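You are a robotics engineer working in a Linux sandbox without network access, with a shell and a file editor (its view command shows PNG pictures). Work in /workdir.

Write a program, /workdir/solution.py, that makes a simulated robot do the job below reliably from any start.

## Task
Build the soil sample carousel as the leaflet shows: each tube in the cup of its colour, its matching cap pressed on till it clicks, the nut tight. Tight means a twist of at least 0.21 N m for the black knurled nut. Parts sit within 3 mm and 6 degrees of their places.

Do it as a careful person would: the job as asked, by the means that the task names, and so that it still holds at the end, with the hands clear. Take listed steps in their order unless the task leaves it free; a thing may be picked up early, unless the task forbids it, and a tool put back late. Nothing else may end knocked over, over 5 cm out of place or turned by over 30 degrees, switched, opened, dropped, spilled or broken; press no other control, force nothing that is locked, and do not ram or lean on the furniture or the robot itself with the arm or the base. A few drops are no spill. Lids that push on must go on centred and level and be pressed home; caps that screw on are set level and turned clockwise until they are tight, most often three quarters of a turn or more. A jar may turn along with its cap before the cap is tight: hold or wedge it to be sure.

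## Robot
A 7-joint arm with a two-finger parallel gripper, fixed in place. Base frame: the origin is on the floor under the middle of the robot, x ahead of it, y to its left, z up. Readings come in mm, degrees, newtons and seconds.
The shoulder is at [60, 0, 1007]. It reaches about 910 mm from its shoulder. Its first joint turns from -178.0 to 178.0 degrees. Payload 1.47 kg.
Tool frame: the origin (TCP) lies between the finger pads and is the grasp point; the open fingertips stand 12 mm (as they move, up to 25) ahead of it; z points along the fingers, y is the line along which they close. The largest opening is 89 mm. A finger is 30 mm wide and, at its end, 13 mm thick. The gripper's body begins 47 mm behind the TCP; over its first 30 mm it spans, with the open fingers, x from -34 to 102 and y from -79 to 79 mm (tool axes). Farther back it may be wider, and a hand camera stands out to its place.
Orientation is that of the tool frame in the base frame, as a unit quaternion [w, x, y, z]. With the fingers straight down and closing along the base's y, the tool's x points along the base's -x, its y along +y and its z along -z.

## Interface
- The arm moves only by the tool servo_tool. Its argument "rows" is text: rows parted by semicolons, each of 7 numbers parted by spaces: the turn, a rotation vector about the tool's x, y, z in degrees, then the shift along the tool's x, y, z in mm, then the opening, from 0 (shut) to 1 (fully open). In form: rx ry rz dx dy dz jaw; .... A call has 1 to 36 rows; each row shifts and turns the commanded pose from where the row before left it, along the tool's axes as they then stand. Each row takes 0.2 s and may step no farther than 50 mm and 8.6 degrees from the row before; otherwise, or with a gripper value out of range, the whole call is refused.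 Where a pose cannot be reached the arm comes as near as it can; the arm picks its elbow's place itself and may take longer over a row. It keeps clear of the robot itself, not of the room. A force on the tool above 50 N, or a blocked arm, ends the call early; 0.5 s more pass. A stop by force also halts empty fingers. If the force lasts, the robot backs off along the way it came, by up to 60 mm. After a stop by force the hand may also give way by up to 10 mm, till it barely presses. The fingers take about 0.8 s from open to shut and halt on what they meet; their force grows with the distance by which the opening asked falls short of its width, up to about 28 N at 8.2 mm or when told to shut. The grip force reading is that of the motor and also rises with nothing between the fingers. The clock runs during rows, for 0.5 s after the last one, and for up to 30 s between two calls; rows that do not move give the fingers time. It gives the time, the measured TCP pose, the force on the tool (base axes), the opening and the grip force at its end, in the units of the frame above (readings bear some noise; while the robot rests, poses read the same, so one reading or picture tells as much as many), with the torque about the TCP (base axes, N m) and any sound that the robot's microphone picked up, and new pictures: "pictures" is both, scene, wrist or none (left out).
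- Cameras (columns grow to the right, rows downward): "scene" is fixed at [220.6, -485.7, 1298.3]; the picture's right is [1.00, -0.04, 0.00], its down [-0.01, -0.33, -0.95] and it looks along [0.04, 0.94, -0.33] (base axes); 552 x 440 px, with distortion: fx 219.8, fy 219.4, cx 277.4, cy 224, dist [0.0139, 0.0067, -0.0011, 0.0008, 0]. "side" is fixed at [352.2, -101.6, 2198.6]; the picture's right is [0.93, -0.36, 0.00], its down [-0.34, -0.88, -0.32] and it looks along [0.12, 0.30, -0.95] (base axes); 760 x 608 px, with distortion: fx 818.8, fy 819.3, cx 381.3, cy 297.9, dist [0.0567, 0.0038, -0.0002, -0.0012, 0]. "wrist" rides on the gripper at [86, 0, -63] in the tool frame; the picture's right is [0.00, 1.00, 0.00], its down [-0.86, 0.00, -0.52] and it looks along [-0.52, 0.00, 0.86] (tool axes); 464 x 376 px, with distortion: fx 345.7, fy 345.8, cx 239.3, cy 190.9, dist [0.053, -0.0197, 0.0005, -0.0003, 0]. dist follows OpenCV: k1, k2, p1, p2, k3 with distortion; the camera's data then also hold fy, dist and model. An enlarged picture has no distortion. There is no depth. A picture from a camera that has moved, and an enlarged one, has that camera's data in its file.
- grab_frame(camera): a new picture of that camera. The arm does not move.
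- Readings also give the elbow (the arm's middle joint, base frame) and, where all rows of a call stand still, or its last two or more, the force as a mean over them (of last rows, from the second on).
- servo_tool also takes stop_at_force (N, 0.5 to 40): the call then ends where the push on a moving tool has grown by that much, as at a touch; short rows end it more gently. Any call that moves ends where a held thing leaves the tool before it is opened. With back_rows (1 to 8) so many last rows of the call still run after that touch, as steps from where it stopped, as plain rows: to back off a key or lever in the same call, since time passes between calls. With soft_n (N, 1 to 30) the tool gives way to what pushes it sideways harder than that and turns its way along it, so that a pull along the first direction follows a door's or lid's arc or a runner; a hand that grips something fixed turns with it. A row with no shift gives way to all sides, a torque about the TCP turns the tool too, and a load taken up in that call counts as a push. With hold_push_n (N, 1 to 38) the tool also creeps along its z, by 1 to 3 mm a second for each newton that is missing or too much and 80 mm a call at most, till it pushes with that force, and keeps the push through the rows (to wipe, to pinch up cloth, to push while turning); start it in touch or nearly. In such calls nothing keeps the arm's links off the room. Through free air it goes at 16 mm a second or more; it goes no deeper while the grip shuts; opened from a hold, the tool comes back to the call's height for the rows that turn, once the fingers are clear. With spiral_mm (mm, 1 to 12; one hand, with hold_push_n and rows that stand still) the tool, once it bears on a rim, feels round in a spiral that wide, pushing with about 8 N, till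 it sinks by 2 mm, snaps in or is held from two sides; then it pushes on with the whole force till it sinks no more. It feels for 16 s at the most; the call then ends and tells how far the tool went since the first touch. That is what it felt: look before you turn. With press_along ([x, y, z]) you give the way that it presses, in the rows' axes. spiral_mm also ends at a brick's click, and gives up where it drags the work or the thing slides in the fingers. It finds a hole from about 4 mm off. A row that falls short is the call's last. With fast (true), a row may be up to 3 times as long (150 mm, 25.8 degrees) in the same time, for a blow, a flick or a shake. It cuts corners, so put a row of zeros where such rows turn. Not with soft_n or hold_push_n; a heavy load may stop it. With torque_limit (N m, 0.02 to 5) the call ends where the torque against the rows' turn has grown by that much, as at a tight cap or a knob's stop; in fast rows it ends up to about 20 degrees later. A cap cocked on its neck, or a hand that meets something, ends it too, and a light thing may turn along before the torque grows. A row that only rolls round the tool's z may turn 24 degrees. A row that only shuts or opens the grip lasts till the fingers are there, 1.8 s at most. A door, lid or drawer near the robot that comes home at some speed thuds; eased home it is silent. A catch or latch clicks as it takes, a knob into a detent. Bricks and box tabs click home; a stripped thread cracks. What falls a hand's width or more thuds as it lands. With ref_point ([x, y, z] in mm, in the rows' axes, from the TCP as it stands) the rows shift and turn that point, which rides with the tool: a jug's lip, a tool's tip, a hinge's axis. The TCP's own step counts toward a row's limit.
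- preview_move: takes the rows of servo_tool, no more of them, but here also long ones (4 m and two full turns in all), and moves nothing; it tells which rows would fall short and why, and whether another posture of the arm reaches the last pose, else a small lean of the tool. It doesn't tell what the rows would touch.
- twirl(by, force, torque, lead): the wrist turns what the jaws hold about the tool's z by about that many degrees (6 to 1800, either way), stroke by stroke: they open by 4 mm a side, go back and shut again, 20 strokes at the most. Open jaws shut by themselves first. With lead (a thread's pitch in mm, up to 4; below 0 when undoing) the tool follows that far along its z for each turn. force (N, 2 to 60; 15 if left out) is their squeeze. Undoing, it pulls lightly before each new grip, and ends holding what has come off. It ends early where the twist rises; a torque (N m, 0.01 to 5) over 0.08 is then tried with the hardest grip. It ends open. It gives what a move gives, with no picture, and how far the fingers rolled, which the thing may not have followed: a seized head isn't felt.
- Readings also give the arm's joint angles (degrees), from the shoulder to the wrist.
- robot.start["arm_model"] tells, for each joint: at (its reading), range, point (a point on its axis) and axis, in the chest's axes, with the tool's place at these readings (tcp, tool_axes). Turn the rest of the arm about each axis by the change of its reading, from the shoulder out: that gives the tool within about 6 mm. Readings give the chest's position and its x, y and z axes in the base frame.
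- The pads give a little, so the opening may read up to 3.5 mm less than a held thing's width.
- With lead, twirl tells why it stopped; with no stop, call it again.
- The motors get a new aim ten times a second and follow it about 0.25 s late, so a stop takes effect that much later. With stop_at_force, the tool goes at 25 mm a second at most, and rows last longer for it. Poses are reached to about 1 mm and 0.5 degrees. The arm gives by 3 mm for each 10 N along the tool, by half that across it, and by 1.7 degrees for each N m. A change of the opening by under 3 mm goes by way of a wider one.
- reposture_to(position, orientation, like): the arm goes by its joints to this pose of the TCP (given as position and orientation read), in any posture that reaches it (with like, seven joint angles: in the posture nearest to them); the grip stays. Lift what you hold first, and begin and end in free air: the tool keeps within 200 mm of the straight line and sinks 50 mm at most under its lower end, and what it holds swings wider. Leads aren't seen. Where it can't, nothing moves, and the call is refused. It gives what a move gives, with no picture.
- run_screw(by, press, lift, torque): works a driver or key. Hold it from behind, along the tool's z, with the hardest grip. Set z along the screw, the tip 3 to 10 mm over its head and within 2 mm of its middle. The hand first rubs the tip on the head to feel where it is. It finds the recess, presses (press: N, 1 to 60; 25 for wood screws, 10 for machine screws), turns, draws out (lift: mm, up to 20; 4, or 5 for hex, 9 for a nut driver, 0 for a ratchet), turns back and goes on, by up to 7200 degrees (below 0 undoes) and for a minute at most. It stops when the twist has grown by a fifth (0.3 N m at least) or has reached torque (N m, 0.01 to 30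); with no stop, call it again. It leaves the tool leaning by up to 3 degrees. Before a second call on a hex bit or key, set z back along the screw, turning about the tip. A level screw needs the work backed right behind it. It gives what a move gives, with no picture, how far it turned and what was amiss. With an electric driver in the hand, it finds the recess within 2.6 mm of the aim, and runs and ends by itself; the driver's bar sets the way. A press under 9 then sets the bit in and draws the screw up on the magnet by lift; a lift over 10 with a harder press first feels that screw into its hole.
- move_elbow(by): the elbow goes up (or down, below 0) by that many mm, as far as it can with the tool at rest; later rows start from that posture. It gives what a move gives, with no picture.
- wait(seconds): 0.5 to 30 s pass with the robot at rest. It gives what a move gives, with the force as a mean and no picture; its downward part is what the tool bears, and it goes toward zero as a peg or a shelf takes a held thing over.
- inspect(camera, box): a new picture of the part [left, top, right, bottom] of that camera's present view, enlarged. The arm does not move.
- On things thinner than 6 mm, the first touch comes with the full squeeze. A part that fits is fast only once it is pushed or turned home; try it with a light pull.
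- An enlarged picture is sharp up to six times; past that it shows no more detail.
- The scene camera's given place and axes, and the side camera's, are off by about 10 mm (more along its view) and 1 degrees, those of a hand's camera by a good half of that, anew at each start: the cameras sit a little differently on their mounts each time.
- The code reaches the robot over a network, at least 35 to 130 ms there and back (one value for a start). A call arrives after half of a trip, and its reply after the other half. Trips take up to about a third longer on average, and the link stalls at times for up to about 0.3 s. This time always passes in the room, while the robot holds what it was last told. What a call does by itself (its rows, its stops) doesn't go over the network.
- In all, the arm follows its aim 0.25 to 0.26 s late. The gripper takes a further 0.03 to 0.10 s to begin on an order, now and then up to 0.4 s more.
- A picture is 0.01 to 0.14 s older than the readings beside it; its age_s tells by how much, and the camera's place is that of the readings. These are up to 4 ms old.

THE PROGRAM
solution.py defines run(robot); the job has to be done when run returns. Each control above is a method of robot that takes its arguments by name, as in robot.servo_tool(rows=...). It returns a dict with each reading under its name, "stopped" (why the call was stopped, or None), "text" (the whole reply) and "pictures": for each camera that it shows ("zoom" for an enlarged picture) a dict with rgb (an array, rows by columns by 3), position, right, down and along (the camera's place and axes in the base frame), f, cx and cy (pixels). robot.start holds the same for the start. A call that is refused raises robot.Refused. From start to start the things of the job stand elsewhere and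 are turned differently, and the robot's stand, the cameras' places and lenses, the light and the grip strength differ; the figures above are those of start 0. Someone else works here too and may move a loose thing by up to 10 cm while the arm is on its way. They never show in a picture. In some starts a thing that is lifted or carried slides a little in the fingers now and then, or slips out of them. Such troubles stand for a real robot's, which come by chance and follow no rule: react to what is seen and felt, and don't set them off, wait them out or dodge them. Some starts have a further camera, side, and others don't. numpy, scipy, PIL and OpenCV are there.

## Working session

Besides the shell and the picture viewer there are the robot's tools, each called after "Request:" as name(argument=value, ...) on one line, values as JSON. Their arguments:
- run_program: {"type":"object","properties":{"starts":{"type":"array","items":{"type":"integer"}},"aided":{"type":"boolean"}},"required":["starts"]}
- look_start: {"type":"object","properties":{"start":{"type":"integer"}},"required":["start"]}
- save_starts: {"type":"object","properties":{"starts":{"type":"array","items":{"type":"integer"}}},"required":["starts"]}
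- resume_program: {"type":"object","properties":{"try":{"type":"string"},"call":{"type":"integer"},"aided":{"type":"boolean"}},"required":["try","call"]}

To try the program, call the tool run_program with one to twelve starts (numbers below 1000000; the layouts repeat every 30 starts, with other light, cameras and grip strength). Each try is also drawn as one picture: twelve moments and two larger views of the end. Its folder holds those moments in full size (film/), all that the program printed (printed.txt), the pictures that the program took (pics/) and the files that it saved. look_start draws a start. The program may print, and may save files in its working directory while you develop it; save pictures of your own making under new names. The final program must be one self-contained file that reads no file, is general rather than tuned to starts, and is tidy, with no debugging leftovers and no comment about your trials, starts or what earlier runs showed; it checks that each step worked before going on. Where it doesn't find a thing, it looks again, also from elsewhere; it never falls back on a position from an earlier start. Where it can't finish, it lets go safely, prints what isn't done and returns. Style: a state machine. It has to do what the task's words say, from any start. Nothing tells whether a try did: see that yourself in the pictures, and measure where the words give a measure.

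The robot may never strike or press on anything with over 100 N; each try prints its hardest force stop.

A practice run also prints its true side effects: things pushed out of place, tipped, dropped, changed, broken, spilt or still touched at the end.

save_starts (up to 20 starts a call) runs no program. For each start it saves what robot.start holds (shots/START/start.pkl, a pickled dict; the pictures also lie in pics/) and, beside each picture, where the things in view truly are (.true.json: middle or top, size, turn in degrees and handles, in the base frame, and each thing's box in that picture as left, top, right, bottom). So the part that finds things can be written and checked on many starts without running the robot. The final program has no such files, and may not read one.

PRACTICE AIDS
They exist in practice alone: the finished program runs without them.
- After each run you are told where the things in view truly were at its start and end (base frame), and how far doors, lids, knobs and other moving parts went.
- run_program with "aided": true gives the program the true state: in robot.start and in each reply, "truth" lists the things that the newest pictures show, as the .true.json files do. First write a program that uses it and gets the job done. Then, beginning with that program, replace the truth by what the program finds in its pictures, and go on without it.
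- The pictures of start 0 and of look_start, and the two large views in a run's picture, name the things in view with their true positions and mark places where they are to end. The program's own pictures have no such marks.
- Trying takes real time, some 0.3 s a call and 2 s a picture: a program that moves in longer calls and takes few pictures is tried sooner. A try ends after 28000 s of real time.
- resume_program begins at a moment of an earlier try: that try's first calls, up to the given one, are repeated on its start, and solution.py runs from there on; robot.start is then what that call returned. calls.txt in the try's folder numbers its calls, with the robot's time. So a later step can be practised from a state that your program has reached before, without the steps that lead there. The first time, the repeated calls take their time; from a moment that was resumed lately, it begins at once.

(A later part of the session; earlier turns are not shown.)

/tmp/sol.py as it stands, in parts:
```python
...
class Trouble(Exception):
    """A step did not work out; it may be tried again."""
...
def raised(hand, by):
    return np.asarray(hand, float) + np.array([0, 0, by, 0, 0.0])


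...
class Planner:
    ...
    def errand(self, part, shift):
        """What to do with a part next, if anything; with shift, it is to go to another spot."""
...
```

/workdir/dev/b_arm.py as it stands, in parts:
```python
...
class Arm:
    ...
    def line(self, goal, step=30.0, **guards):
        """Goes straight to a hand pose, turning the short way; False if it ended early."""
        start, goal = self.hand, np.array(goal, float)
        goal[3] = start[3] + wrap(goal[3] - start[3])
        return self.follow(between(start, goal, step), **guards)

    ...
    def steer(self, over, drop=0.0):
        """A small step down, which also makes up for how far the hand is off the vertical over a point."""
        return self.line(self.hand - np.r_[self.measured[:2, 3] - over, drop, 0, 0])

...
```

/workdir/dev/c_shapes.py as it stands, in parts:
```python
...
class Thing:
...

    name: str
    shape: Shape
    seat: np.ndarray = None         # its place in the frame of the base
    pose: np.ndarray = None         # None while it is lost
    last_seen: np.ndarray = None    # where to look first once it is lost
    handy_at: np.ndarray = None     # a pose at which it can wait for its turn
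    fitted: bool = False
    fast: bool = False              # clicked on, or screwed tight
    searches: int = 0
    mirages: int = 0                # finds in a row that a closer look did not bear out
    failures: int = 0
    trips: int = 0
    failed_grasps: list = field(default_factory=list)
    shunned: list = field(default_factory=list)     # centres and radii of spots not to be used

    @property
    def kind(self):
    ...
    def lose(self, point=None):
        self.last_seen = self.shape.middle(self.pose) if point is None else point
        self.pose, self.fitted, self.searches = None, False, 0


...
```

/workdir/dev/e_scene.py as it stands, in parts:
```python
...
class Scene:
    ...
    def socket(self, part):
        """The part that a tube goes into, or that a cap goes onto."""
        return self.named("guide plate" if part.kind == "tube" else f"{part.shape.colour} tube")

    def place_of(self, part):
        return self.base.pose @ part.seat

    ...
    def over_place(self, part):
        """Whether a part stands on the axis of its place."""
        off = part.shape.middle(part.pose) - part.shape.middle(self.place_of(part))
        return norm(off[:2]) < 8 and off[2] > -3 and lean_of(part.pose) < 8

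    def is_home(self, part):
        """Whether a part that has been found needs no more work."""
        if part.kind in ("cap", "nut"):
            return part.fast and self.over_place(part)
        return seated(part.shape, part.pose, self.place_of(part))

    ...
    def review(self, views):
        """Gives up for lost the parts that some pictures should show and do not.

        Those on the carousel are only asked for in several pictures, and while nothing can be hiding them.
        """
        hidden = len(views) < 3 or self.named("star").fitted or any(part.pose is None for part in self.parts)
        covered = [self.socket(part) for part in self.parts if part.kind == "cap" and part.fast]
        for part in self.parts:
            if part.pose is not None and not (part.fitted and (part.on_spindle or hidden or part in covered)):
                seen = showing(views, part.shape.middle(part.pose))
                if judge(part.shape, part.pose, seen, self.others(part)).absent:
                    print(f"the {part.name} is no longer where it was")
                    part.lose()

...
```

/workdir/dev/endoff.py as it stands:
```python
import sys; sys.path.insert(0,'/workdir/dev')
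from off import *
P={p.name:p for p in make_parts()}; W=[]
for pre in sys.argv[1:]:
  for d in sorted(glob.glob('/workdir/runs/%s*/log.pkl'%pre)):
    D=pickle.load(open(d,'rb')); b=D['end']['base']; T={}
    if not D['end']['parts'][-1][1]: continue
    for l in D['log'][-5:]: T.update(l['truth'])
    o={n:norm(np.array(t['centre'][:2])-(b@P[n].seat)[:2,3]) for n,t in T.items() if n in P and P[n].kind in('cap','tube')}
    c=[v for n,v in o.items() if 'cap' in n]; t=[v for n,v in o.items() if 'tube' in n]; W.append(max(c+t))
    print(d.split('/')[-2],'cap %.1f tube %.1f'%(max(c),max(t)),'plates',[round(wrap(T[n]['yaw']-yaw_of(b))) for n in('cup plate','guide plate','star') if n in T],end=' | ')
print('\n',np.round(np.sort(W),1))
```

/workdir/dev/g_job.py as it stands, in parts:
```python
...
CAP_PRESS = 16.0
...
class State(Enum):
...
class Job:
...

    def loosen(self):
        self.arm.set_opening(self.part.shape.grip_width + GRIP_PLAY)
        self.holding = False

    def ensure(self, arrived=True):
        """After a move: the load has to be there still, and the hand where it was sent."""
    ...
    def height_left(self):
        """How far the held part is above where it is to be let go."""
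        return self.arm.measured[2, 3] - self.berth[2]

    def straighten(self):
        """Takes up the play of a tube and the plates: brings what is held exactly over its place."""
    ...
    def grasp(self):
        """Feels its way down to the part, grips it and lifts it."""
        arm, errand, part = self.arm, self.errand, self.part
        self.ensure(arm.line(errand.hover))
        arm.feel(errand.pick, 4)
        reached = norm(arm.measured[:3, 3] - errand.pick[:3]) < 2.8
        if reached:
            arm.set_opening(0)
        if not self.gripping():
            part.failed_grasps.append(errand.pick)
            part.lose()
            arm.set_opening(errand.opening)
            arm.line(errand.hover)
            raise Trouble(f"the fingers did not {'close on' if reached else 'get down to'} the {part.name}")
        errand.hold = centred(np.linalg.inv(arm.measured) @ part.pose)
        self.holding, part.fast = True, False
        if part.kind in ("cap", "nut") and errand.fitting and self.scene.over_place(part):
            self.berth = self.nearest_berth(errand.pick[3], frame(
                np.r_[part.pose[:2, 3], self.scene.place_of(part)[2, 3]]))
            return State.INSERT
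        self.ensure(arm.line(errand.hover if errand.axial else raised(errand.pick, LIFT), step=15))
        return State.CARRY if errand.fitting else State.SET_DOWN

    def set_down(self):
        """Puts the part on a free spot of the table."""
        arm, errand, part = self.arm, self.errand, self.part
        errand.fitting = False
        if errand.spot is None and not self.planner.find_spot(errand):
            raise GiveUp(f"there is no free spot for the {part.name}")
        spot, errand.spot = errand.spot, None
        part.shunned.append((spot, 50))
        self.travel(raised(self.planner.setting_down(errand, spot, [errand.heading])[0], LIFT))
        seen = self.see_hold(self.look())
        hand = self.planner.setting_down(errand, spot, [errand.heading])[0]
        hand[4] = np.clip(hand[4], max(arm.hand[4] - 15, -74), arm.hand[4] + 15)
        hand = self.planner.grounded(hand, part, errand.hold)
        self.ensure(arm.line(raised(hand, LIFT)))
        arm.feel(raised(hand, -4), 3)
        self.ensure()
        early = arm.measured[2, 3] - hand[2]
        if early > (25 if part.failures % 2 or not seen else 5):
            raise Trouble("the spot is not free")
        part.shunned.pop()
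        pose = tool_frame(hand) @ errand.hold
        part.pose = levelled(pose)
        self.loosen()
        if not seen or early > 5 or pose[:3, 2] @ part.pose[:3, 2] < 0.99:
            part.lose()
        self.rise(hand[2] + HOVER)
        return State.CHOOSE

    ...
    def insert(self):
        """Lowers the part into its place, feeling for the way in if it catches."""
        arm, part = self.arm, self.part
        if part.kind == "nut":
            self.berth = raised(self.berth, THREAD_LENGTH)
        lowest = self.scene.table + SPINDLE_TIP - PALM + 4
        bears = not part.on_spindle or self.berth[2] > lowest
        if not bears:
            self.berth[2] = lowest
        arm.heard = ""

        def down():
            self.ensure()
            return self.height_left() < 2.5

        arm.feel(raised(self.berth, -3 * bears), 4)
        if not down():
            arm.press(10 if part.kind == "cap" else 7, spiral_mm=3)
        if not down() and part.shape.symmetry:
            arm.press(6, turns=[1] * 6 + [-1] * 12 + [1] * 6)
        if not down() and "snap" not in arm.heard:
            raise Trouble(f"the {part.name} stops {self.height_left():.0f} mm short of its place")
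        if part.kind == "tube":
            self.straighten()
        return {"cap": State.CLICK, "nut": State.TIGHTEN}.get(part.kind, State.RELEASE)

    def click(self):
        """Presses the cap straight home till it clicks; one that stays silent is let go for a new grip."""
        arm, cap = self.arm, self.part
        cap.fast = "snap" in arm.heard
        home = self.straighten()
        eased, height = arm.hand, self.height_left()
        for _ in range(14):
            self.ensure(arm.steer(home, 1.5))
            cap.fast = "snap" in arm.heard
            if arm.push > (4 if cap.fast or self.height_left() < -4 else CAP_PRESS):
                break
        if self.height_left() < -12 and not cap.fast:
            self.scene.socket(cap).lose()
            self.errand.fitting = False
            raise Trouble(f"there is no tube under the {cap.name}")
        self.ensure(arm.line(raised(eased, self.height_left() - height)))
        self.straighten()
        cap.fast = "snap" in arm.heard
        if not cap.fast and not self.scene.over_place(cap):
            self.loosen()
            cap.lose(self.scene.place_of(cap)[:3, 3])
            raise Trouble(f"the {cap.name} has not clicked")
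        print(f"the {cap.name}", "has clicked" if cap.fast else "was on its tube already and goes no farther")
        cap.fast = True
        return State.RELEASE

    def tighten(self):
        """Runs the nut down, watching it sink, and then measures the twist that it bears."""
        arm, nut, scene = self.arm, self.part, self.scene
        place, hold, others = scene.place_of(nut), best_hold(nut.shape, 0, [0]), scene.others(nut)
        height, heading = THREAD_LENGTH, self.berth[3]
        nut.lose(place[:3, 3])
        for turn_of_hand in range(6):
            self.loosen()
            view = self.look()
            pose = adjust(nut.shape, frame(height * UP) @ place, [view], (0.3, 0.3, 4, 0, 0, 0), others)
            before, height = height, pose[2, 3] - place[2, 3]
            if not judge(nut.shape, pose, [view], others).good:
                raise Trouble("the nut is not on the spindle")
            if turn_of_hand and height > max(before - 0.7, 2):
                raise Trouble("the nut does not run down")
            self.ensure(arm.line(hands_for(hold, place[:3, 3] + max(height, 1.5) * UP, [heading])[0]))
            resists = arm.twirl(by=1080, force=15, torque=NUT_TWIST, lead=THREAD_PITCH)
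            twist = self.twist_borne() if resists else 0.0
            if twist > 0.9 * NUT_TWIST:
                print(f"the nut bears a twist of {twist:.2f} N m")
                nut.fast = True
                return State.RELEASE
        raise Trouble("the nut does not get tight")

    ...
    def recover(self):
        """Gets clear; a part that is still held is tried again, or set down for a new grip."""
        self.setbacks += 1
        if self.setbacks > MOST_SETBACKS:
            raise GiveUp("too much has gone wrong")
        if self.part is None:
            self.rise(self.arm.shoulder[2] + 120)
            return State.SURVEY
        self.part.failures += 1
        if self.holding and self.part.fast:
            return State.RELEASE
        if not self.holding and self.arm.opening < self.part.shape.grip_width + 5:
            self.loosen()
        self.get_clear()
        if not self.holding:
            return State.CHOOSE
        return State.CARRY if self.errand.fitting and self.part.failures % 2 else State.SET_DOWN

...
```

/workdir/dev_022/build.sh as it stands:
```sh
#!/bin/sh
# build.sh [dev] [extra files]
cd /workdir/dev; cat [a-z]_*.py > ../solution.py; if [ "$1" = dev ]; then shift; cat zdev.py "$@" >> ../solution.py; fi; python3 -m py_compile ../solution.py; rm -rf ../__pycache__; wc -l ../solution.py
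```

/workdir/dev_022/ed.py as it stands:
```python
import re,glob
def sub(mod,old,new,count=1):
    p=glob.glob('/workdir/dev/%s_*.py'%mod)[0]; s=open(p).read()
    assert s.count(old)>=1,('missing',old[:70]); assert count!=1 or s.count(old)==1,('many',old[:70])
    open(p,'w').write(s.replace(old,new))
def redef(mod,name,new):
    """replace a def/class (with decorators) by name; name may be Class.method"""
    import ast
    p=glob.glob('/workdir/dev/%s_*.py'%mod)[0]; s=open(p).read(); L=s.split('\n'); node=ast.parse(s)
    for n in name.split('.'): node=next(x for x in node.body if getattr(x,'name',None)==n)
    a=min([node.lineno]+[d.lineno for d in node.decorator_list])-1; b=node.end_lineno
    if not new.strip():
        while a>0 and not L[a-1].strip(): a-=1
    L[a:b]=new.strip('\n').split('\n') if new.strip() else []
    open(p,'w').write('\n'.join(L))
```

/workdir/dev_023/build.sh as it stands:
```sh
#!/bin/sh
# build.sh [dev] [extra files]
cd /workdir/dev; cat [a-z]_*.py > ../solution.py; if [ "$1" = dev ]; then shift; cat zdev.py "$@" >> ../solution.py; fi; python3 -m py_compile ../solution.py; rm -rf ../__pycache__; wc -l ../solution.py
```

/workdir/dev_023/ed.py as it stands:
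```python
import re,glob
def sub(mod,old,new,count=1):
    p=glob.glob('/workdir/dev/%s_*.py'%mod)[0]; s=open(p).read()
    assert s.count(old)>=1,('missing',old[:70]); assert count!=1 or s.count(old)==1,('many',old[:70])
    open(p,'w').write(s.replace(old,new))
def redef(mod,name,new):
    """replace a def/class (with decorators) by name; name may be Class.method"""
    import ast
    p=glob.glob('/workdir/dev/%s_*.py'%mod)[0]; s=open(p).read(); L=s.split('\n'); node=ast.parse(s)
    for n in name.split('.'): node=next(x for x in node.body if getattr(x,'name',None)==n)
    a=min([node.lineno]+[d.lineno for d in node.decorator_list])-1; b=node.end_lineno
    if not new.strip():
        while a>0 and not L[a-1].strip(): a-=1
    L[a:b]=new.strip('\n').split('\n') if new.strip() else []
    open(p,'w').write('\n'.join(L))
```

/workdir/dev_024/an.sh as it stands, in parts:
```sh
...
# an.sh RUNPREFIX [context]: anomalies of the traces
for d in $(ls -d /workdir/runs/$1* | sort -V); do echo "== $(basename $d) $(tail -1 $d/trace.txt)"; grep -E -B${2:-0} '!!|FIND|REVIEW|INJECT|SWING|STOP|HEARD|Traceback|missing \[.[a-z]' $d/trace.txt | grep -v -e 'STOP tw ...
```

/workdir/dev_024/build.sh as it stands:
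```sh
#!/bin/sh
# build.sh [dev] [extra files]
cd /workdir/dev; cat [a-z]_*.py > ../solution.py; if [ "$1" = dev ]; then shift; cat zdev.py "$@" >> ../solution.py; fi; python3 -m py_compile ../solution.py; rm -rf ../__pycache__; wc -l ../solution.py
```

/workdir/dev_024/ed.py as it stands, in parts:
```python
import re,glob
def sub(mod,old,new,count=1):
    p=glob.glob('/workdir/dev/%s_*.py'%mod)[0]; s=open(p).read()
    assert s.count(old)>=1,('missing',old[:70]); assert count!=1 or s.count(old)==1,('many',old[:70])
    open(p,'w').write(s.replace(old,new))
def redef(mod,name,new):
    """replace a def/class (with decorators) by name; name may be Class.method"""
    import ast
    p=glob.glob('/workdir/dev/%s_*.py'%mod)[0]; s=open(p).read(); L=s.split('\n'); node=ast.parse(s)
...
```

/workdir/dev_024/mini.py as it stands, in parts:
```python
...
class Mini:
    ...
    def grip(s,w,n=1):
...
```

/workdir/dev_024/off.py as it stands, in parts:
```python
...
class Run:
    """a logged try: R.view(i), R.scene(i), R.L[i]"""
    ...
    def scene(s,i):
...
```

```bash
cd /workdir; export OMP_NUM_THREADS=1 OPENBLAS_NUM_THREADS=1; rm -rf dev_030; cp -r dev dev_030; python3 dev/endoff.py 030; echo; for s in 84 52; do echo == $s; grep -E 'click  |check .* cap|insert .*(star|tube)|PRESS.*( 7| 6) |check  *star' runs/030_start$s/trace.txt | sed -e 's/  */ /g' -e 's/ cpu[0-9.]*//' | cut -c1-230; done; python3 - <<'EOF'
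import sys; sys.path.insert(0,'dev')
from off import *
for n in ('84','52'):
    R=Run('030_start'+n); print(n,[(i,l['state'][:3],l['part'],l['truth'].get('cup plate',{}).get('yaw'),l['truth'].get('guide plate',{}).get('yaw')) for i,l in enumerate(R.L) if l['state'] in('check','align') and ('cap' in l['part'] or l['part'] in('star','nut'))])
EOF
```

```text
030_start26 cap 1.1 tube 1.1 plates [-1, 0, 0] | 030_start52 cap 1.5 tube 1.5 plates [2, 2, 0] | 030_start80 cap 0.7 tube 0.7 plates [0, 0, 0] | 030_start81 cap 1.0 tube 1.0 plates [1, 0, 0] | 030_start82 cap 1.0 tube 1.0 plates [0, -1, 0] | 030_start83 cap 1.5 tube 1.5 plates [0, 0, 0] | 030_start84 cap 1.9 tube 1.9 plates [-3, -2, 0] | 030_start85 cap 1.0 tube 1.0 plates [1, 0, 0] | 030_start86 cap 1.1 tube 1.1 plates [1, 0, 0] | 030_start88 cap 1.0 tube 1.0 plates [0, 0, 0] | 
 [0.7 1.  1.  1.  1.  1.1 1.1 1.5 1.5 1.9]

== 84
 PRESS at left 9.2 7 ['spiral_mm'] went [-0.4, -1.2, -8.2]: stopped in row 3: it sank and bears again, or is held from two sides; 
 528 c361 v64 insert yellow tube left -0.4 heard 
 572 c390 v67 insert green tube left -0.1 heard 
 612 c416 v70 insert blue tube left 0.0 heard from [-1.0, 0.5] 0.1/0.0/1N
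 653 c443 v73 insert purple tube left 0.2 heard from [0.1, 0.6] 0.9/0.1/0N 0.7/0.2/-0N 0.6/-0.0/-0N 0.6/-0.0/-0N 0.6/0.2/-1N
 687 c468 v76 insert red tube left 1.8 heard from [-0.7, 0.4] 0.4/1.8/0N
 728 c499 v79 click yellow cap left -0.9 heard snap from [0.6, -0.0] 0.7/-0.7/3N* 0.5/-0.6/2N* v0.6/-0.8/4N* v0.5/-0.9/7N* 1.1/-0.7/2N* 0.4/-0.9/4N*
 732 c504 v79 check yellow cap off [-1.0, 0.5, -0.8] yaw -0.0 lean 0.5
 787 c542 v82 click green cap left -2.1 heard snap from [2.9, -0.6] 0.8/2.5/2N 0.5/2.3/3N v0.1/2.0/4N v0.3/1.8/6N v0.3/1.6/7N v1.3/1.2/8N v0.5/1.2/10N v0.4/1.1/11N v0.5/0.8/12N v0.5/-1.1/12N v1.1/-2.7/11N* 0.6/-2.3/1N* 0.5/-2.3/1N
 791 c547 v82 check green cap off [0.8, 0.7, 1.1] yaw -0.0 lean 0.3
 861 c585 v86 click blue cap left -0.7 heard snap from [0.8, 1.1] 1.0/-0.7/1N* 0.5/-0.6/1N* v0.5/-0.8/2N* v0.3/-1.0/6N*
 865 c590 v86 check blue cap off [-0.4, -0.8, -0.5] yaw 0.0 lean 0.5
 943 c629 v90 click purple cap left 1.4 heard snap from [0.0, 5.9] 0.6/1.5/-1N* 0.4/1.5/0N* v0.4/1.3/3N* v0.8/0.9/5N*
 947 c634 v90 check purple cap off [0.5, -0.1, 1.1] yaw 0.0 lean 0.3
1103 c712 v97 click red cap left -0.1 heard snap from [-0.9, 4.5] 1.1/0.1/2N* 0.8/0.2/1N* 0.9/0.1/0N* 1.0/0.1/-0N* 0.2/-0.1/1N* v0.4/-0.2/4N*
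1107 c717 v97 check red cap off [-2.1, 0.3, 0.3] yaw 0.0 lean 0.1
 PRESS at left 2.7 7 ['spiral_mm'] went [-0.5, -1.1, 0.0]: stopped in row 3: it sank and bears again, or is held from two sides; 
 PRESS at left 2.7 6 ['turns'] went [0.2, 0.4, -0.1]: 
1288 c834 v112 insert star left 2.6 heard !! Trouble('the star stops 3 mm short of its place')
1346 c865 v115 insert star left 1.1 heard 
1350 c870 v115 check star off [0.1, 0.2, 0.9] yaw 0.5 lean 0.0
== 52
 PRESS at left 76.4 7 ['spiral_mm'] went [-0.3, -0.2, -79.8]: 
 354 c242 v51 insert yellow tube left 0.2 heard from [0.7, 1.3] 1.3/-0.0/0N 0.3/0.2/-0N
 399 c272 v54 insert green tube left -0.1 heard from [-0.5, 0.8] 0.5/-0.2/1N 0.5/-0.1/1N
 434 c299 v57 insert blue tube left 1.1 heard from [-1.3, 1.0] 0.8/0.0/2N 0.6/-0.1/3N 0.7/0.0/1N 0.5/0.7/-1N 0.7/1.1/-0N
 466 c322 v60 insert purple tube left 0.3 heard 
 500 c347 v63 insert red tube left 0.1 heard from [0.3, 0.5] 0.5/0.3/0N 1.2/0.4/-0N 0.6/0.2/1N 0.2/0.1/2N
 546 c378 v66 click yellow cap left -1.4 heard snap from [0.9, 1.0] 0.1/-1.0/1N* v0.3/-1.5/4N* v0.6/-1.6/5N*
 550 c383 v66 check yellow cap off [-0.1, -1.2, 0.5] yaw -0.0 lean 0.1
 599 c415 v69 click green cap left -0.6 heard snap from [0.5, 0.3] 0.7/-0.2/1N* 0.7/-0.2/-0N* 0.3/-0.4/1N* v0.8/-0.7/2N* v0.5/-0.8/4N* v0.5/-0.9/7N* 0.6/-0.7/0N* 0.8/-0.5/1N* 0.4/-0.6/1N*
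 604 c420 v69 check green cap off [0.1, 0.1, 1.1] yaw -0.0 lean 0.2
 641 c444 v72 click blue cap left -0.5 heard snap from [0.5, 1.1] 0.4/0.2/-0N* v0.5/-0.4/1N* v0.2/-0.6/5N*
 645 c449 v72 check blue cap off [0.1, -0.8, -0.8] yaw -0.0 lean 0.2
 706 c490 v75 click purple cap left -4.9 heard from [-1.1, 0.2] 0.4/-1.3/0N v0.5/-2.0/3N v0.2/-2.0/5N v0.4/-2.0/7N v0.5/-2.2/8N v1.0/-2.4/11N v1.0/-2.5/11N v0.9/-3.3/12N v0.4/-4.5/11N 1.1/-4.0/0N 0.3/-4.0/-0N !! Trouble('the purpl
 757 c533 v80 click purple cap left -1.2 heard from [0.4, -0.4] 0.1/-0.5/3N v0.7/-0.6/5N v0.9/-0.6/6N v0.6/-0.6/8N v0.5/-0.8/10N v0.6/-1.3/11N v0.6/-1.4/14N v0.5/-1.6/18N 0.3/-1.2/3N
 762 c538 v80 check purple cap off [0.3, -0.7, -0.5] yaw -0.0 lean 0.5
 817 c576 v83 click red cap left -5.2 heard snap from [-0.8, 4.5] 0.6/0.3/2N 0.4/0.4/2N v0.7/0.1/3N v0.3/-0.1/5N v1.0/-0.4/6N v0.4/-0.3/8N v0.4/-0.7/11N v0.5/-0.9/13N v0.2/-1.1/15N v0.6/-2.1/15N v0.2/-5.8/13N* 1.1/-5.5/3N* 0.6/-5.
 822 c581 v83 check red cap off [0.5, -1.1, -0.1] yaw 0.0 lean 0.5
 867 c605 v86 insert star left 0.1 heard 
 872 c610 v86 check star off [-0.4, 0.1, 0.4] yaw -0.1 lean 0.0
84 [(78, 'ali', 'yellow cap', -45.0, -45.0), (79, 'che', 'yellow cap', -46.0, -46.0), (81, 'ali', 'green cap', -46.0, -46.0), (82, 'che', 'green cap', -45.0, -45.0), (84, 'ali', 'blue cap', -45.0, -45.0), (85, 'ali', 'blue cap', -45.0, -45.0), (86, 'che', 'blue cap', -45.0, -45.0), (88, 'ali', 'purple cap', -45.0, -45.0), (89, 'ali', 'purple cap', -47.0, -47.0), (90, 'che', 'purple cap', -46.0, -46.0), (92, 'ali', 'red cap', -46.0, -46.0), (93, 'ali', 'red cap', -47.0, -46.0), (96, 'ali', 'red cap', -48.0, -47.0), (97, 'che', 'red cap', -48.0, -47.0), (111, 'ali', 'star', -48.0, -47.0), (114, 'ali', 'star', -48.0, -47.0), (115, 'che', 'star', -48.0, -47.0), (117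, 'ali', 'nut', -48.0, -47.0), (121, 'che', 'nut', -48.0, -47.0)]
52 [(65, 'ali', 'yellow cap', -45.0, -45.0), (66, 'che', 'yellow cap', -45.0, -45.0), (68, 'ali', 'green cap', -45.0, -45.0), (69, 'che', 'green cap', -45.0, -45.0), (71, 'ali', 'blue cap', -45.0, -45.0), (72, 'che', 'blue cap', -45.0, -45.0), (74, 'ali', 'purple cap', -45.0, -45.0), (80, 'che', 'purple cap', -45.0, -45.0), (82, 'ali', 'red cap', -45.0, -45.0), (83, 'che', 'red cap', -43.0, -43.0), (85, 'ali', 'star', -43.0, -43.0), (86, 'che', 'star', -43.0, -43.0), (88, 'ali', 'nut', -43.0, -43.0), (92, 'che', 'nut', -43.0, -43.0)]
```

```bash
cd /workdir; export OMP_NUM_THREADS=1 OPENBLAS_NUM_THREADS=1; cat > /tmp/e3.py <<'EOF'
import sys; sys.path.insert(0,'/workdir/dev')
from ed import *
sub('c','''    fast: bool = False              # clicked on, or screwed tight
''','''    finished: bool = False          # let go in its place: a cap pressed home, the nut tight
''')
sub('e','part.fast and self.over_place','part.finished and self.over_place')
sub('e','part.kind == "cap" and part.fast]','part.kind == "cap" and part.finished]')
sub('g','''        self.holding, part.fast = True, False
''','''        self.holding, part.finished, arm.heard = True, False, ""
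''')
sub('g','''        arm.heard = ""

        def down():''','''
        def down():''')
sub('g','''if not down() and "snap" not in arm.heard:''','''if not down() and not self.clicked():''')
sub('g','''    def loosen(self):''','''    def clicked(self):
        """Whether a cap has clicked since the last grasp."""
        return "snap" in self.arm.heard

    def loosen(self):''')
redef('g','Job.click','''
    def click(self):
        """Presses the cap straight home till it clicks; one that stays silent is let go for a new grip."""
        arm, cap = self.arm, self.part
        home = self.straighten()
        eased, height = arm.hand, self.height_left()
        for _ in range(14):
            self.ensure(arm.steer(home, 1.5))
            sliding = self.height_left() < -4
            if arm.push > (4 if self.clicked() or sliding else CAP_PRESS):
                break
        if self.height_left() < -12 and not self.clicked():
            self.scene.socket(cap).lose()
            self.errand.fitting = False
            raise Trouble(f"there is no tube under the {cap.name}")
        self.ensure(arm.line(raised(eased, self.height_left() - height)))
        self.straighten()
        if self.clicked():
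            print(f"the {cap.name} has clicked")
        elif self.scene.over_place(cap):
            print(f"the {cap.name} was on its tube already, and goes no farther")
        else:
            self.loosen()
            cap.lose(self.scene.place_of(cap)[:3, 3])
            raise Trouble(f"the {cap.name} has not clicked")
        return State.RELEASE
''')
sub('g','''                nut.fast = True
''','')
sub('g','''        if self.holding and self.part.fast:
''','''        if self.holding and self.clicked():
''')
sub('g','''        self.loosen()
        self.part.lose(self.scene.place_of(self.part)[:3, 3])
''','''        self.loosen()
        self.part.finished = True
        self.part.lose(self.scene.place_of(self.part)[:3, 3])
''')
EOF
python3 /tmp/e3.py; grep -n 'fast\b' dev/[a-z]_*.py; sh dev/build.sh dev; awk 'length>110' dev/[a-z]_*.py
```

```text
2430 ../solution.py
```

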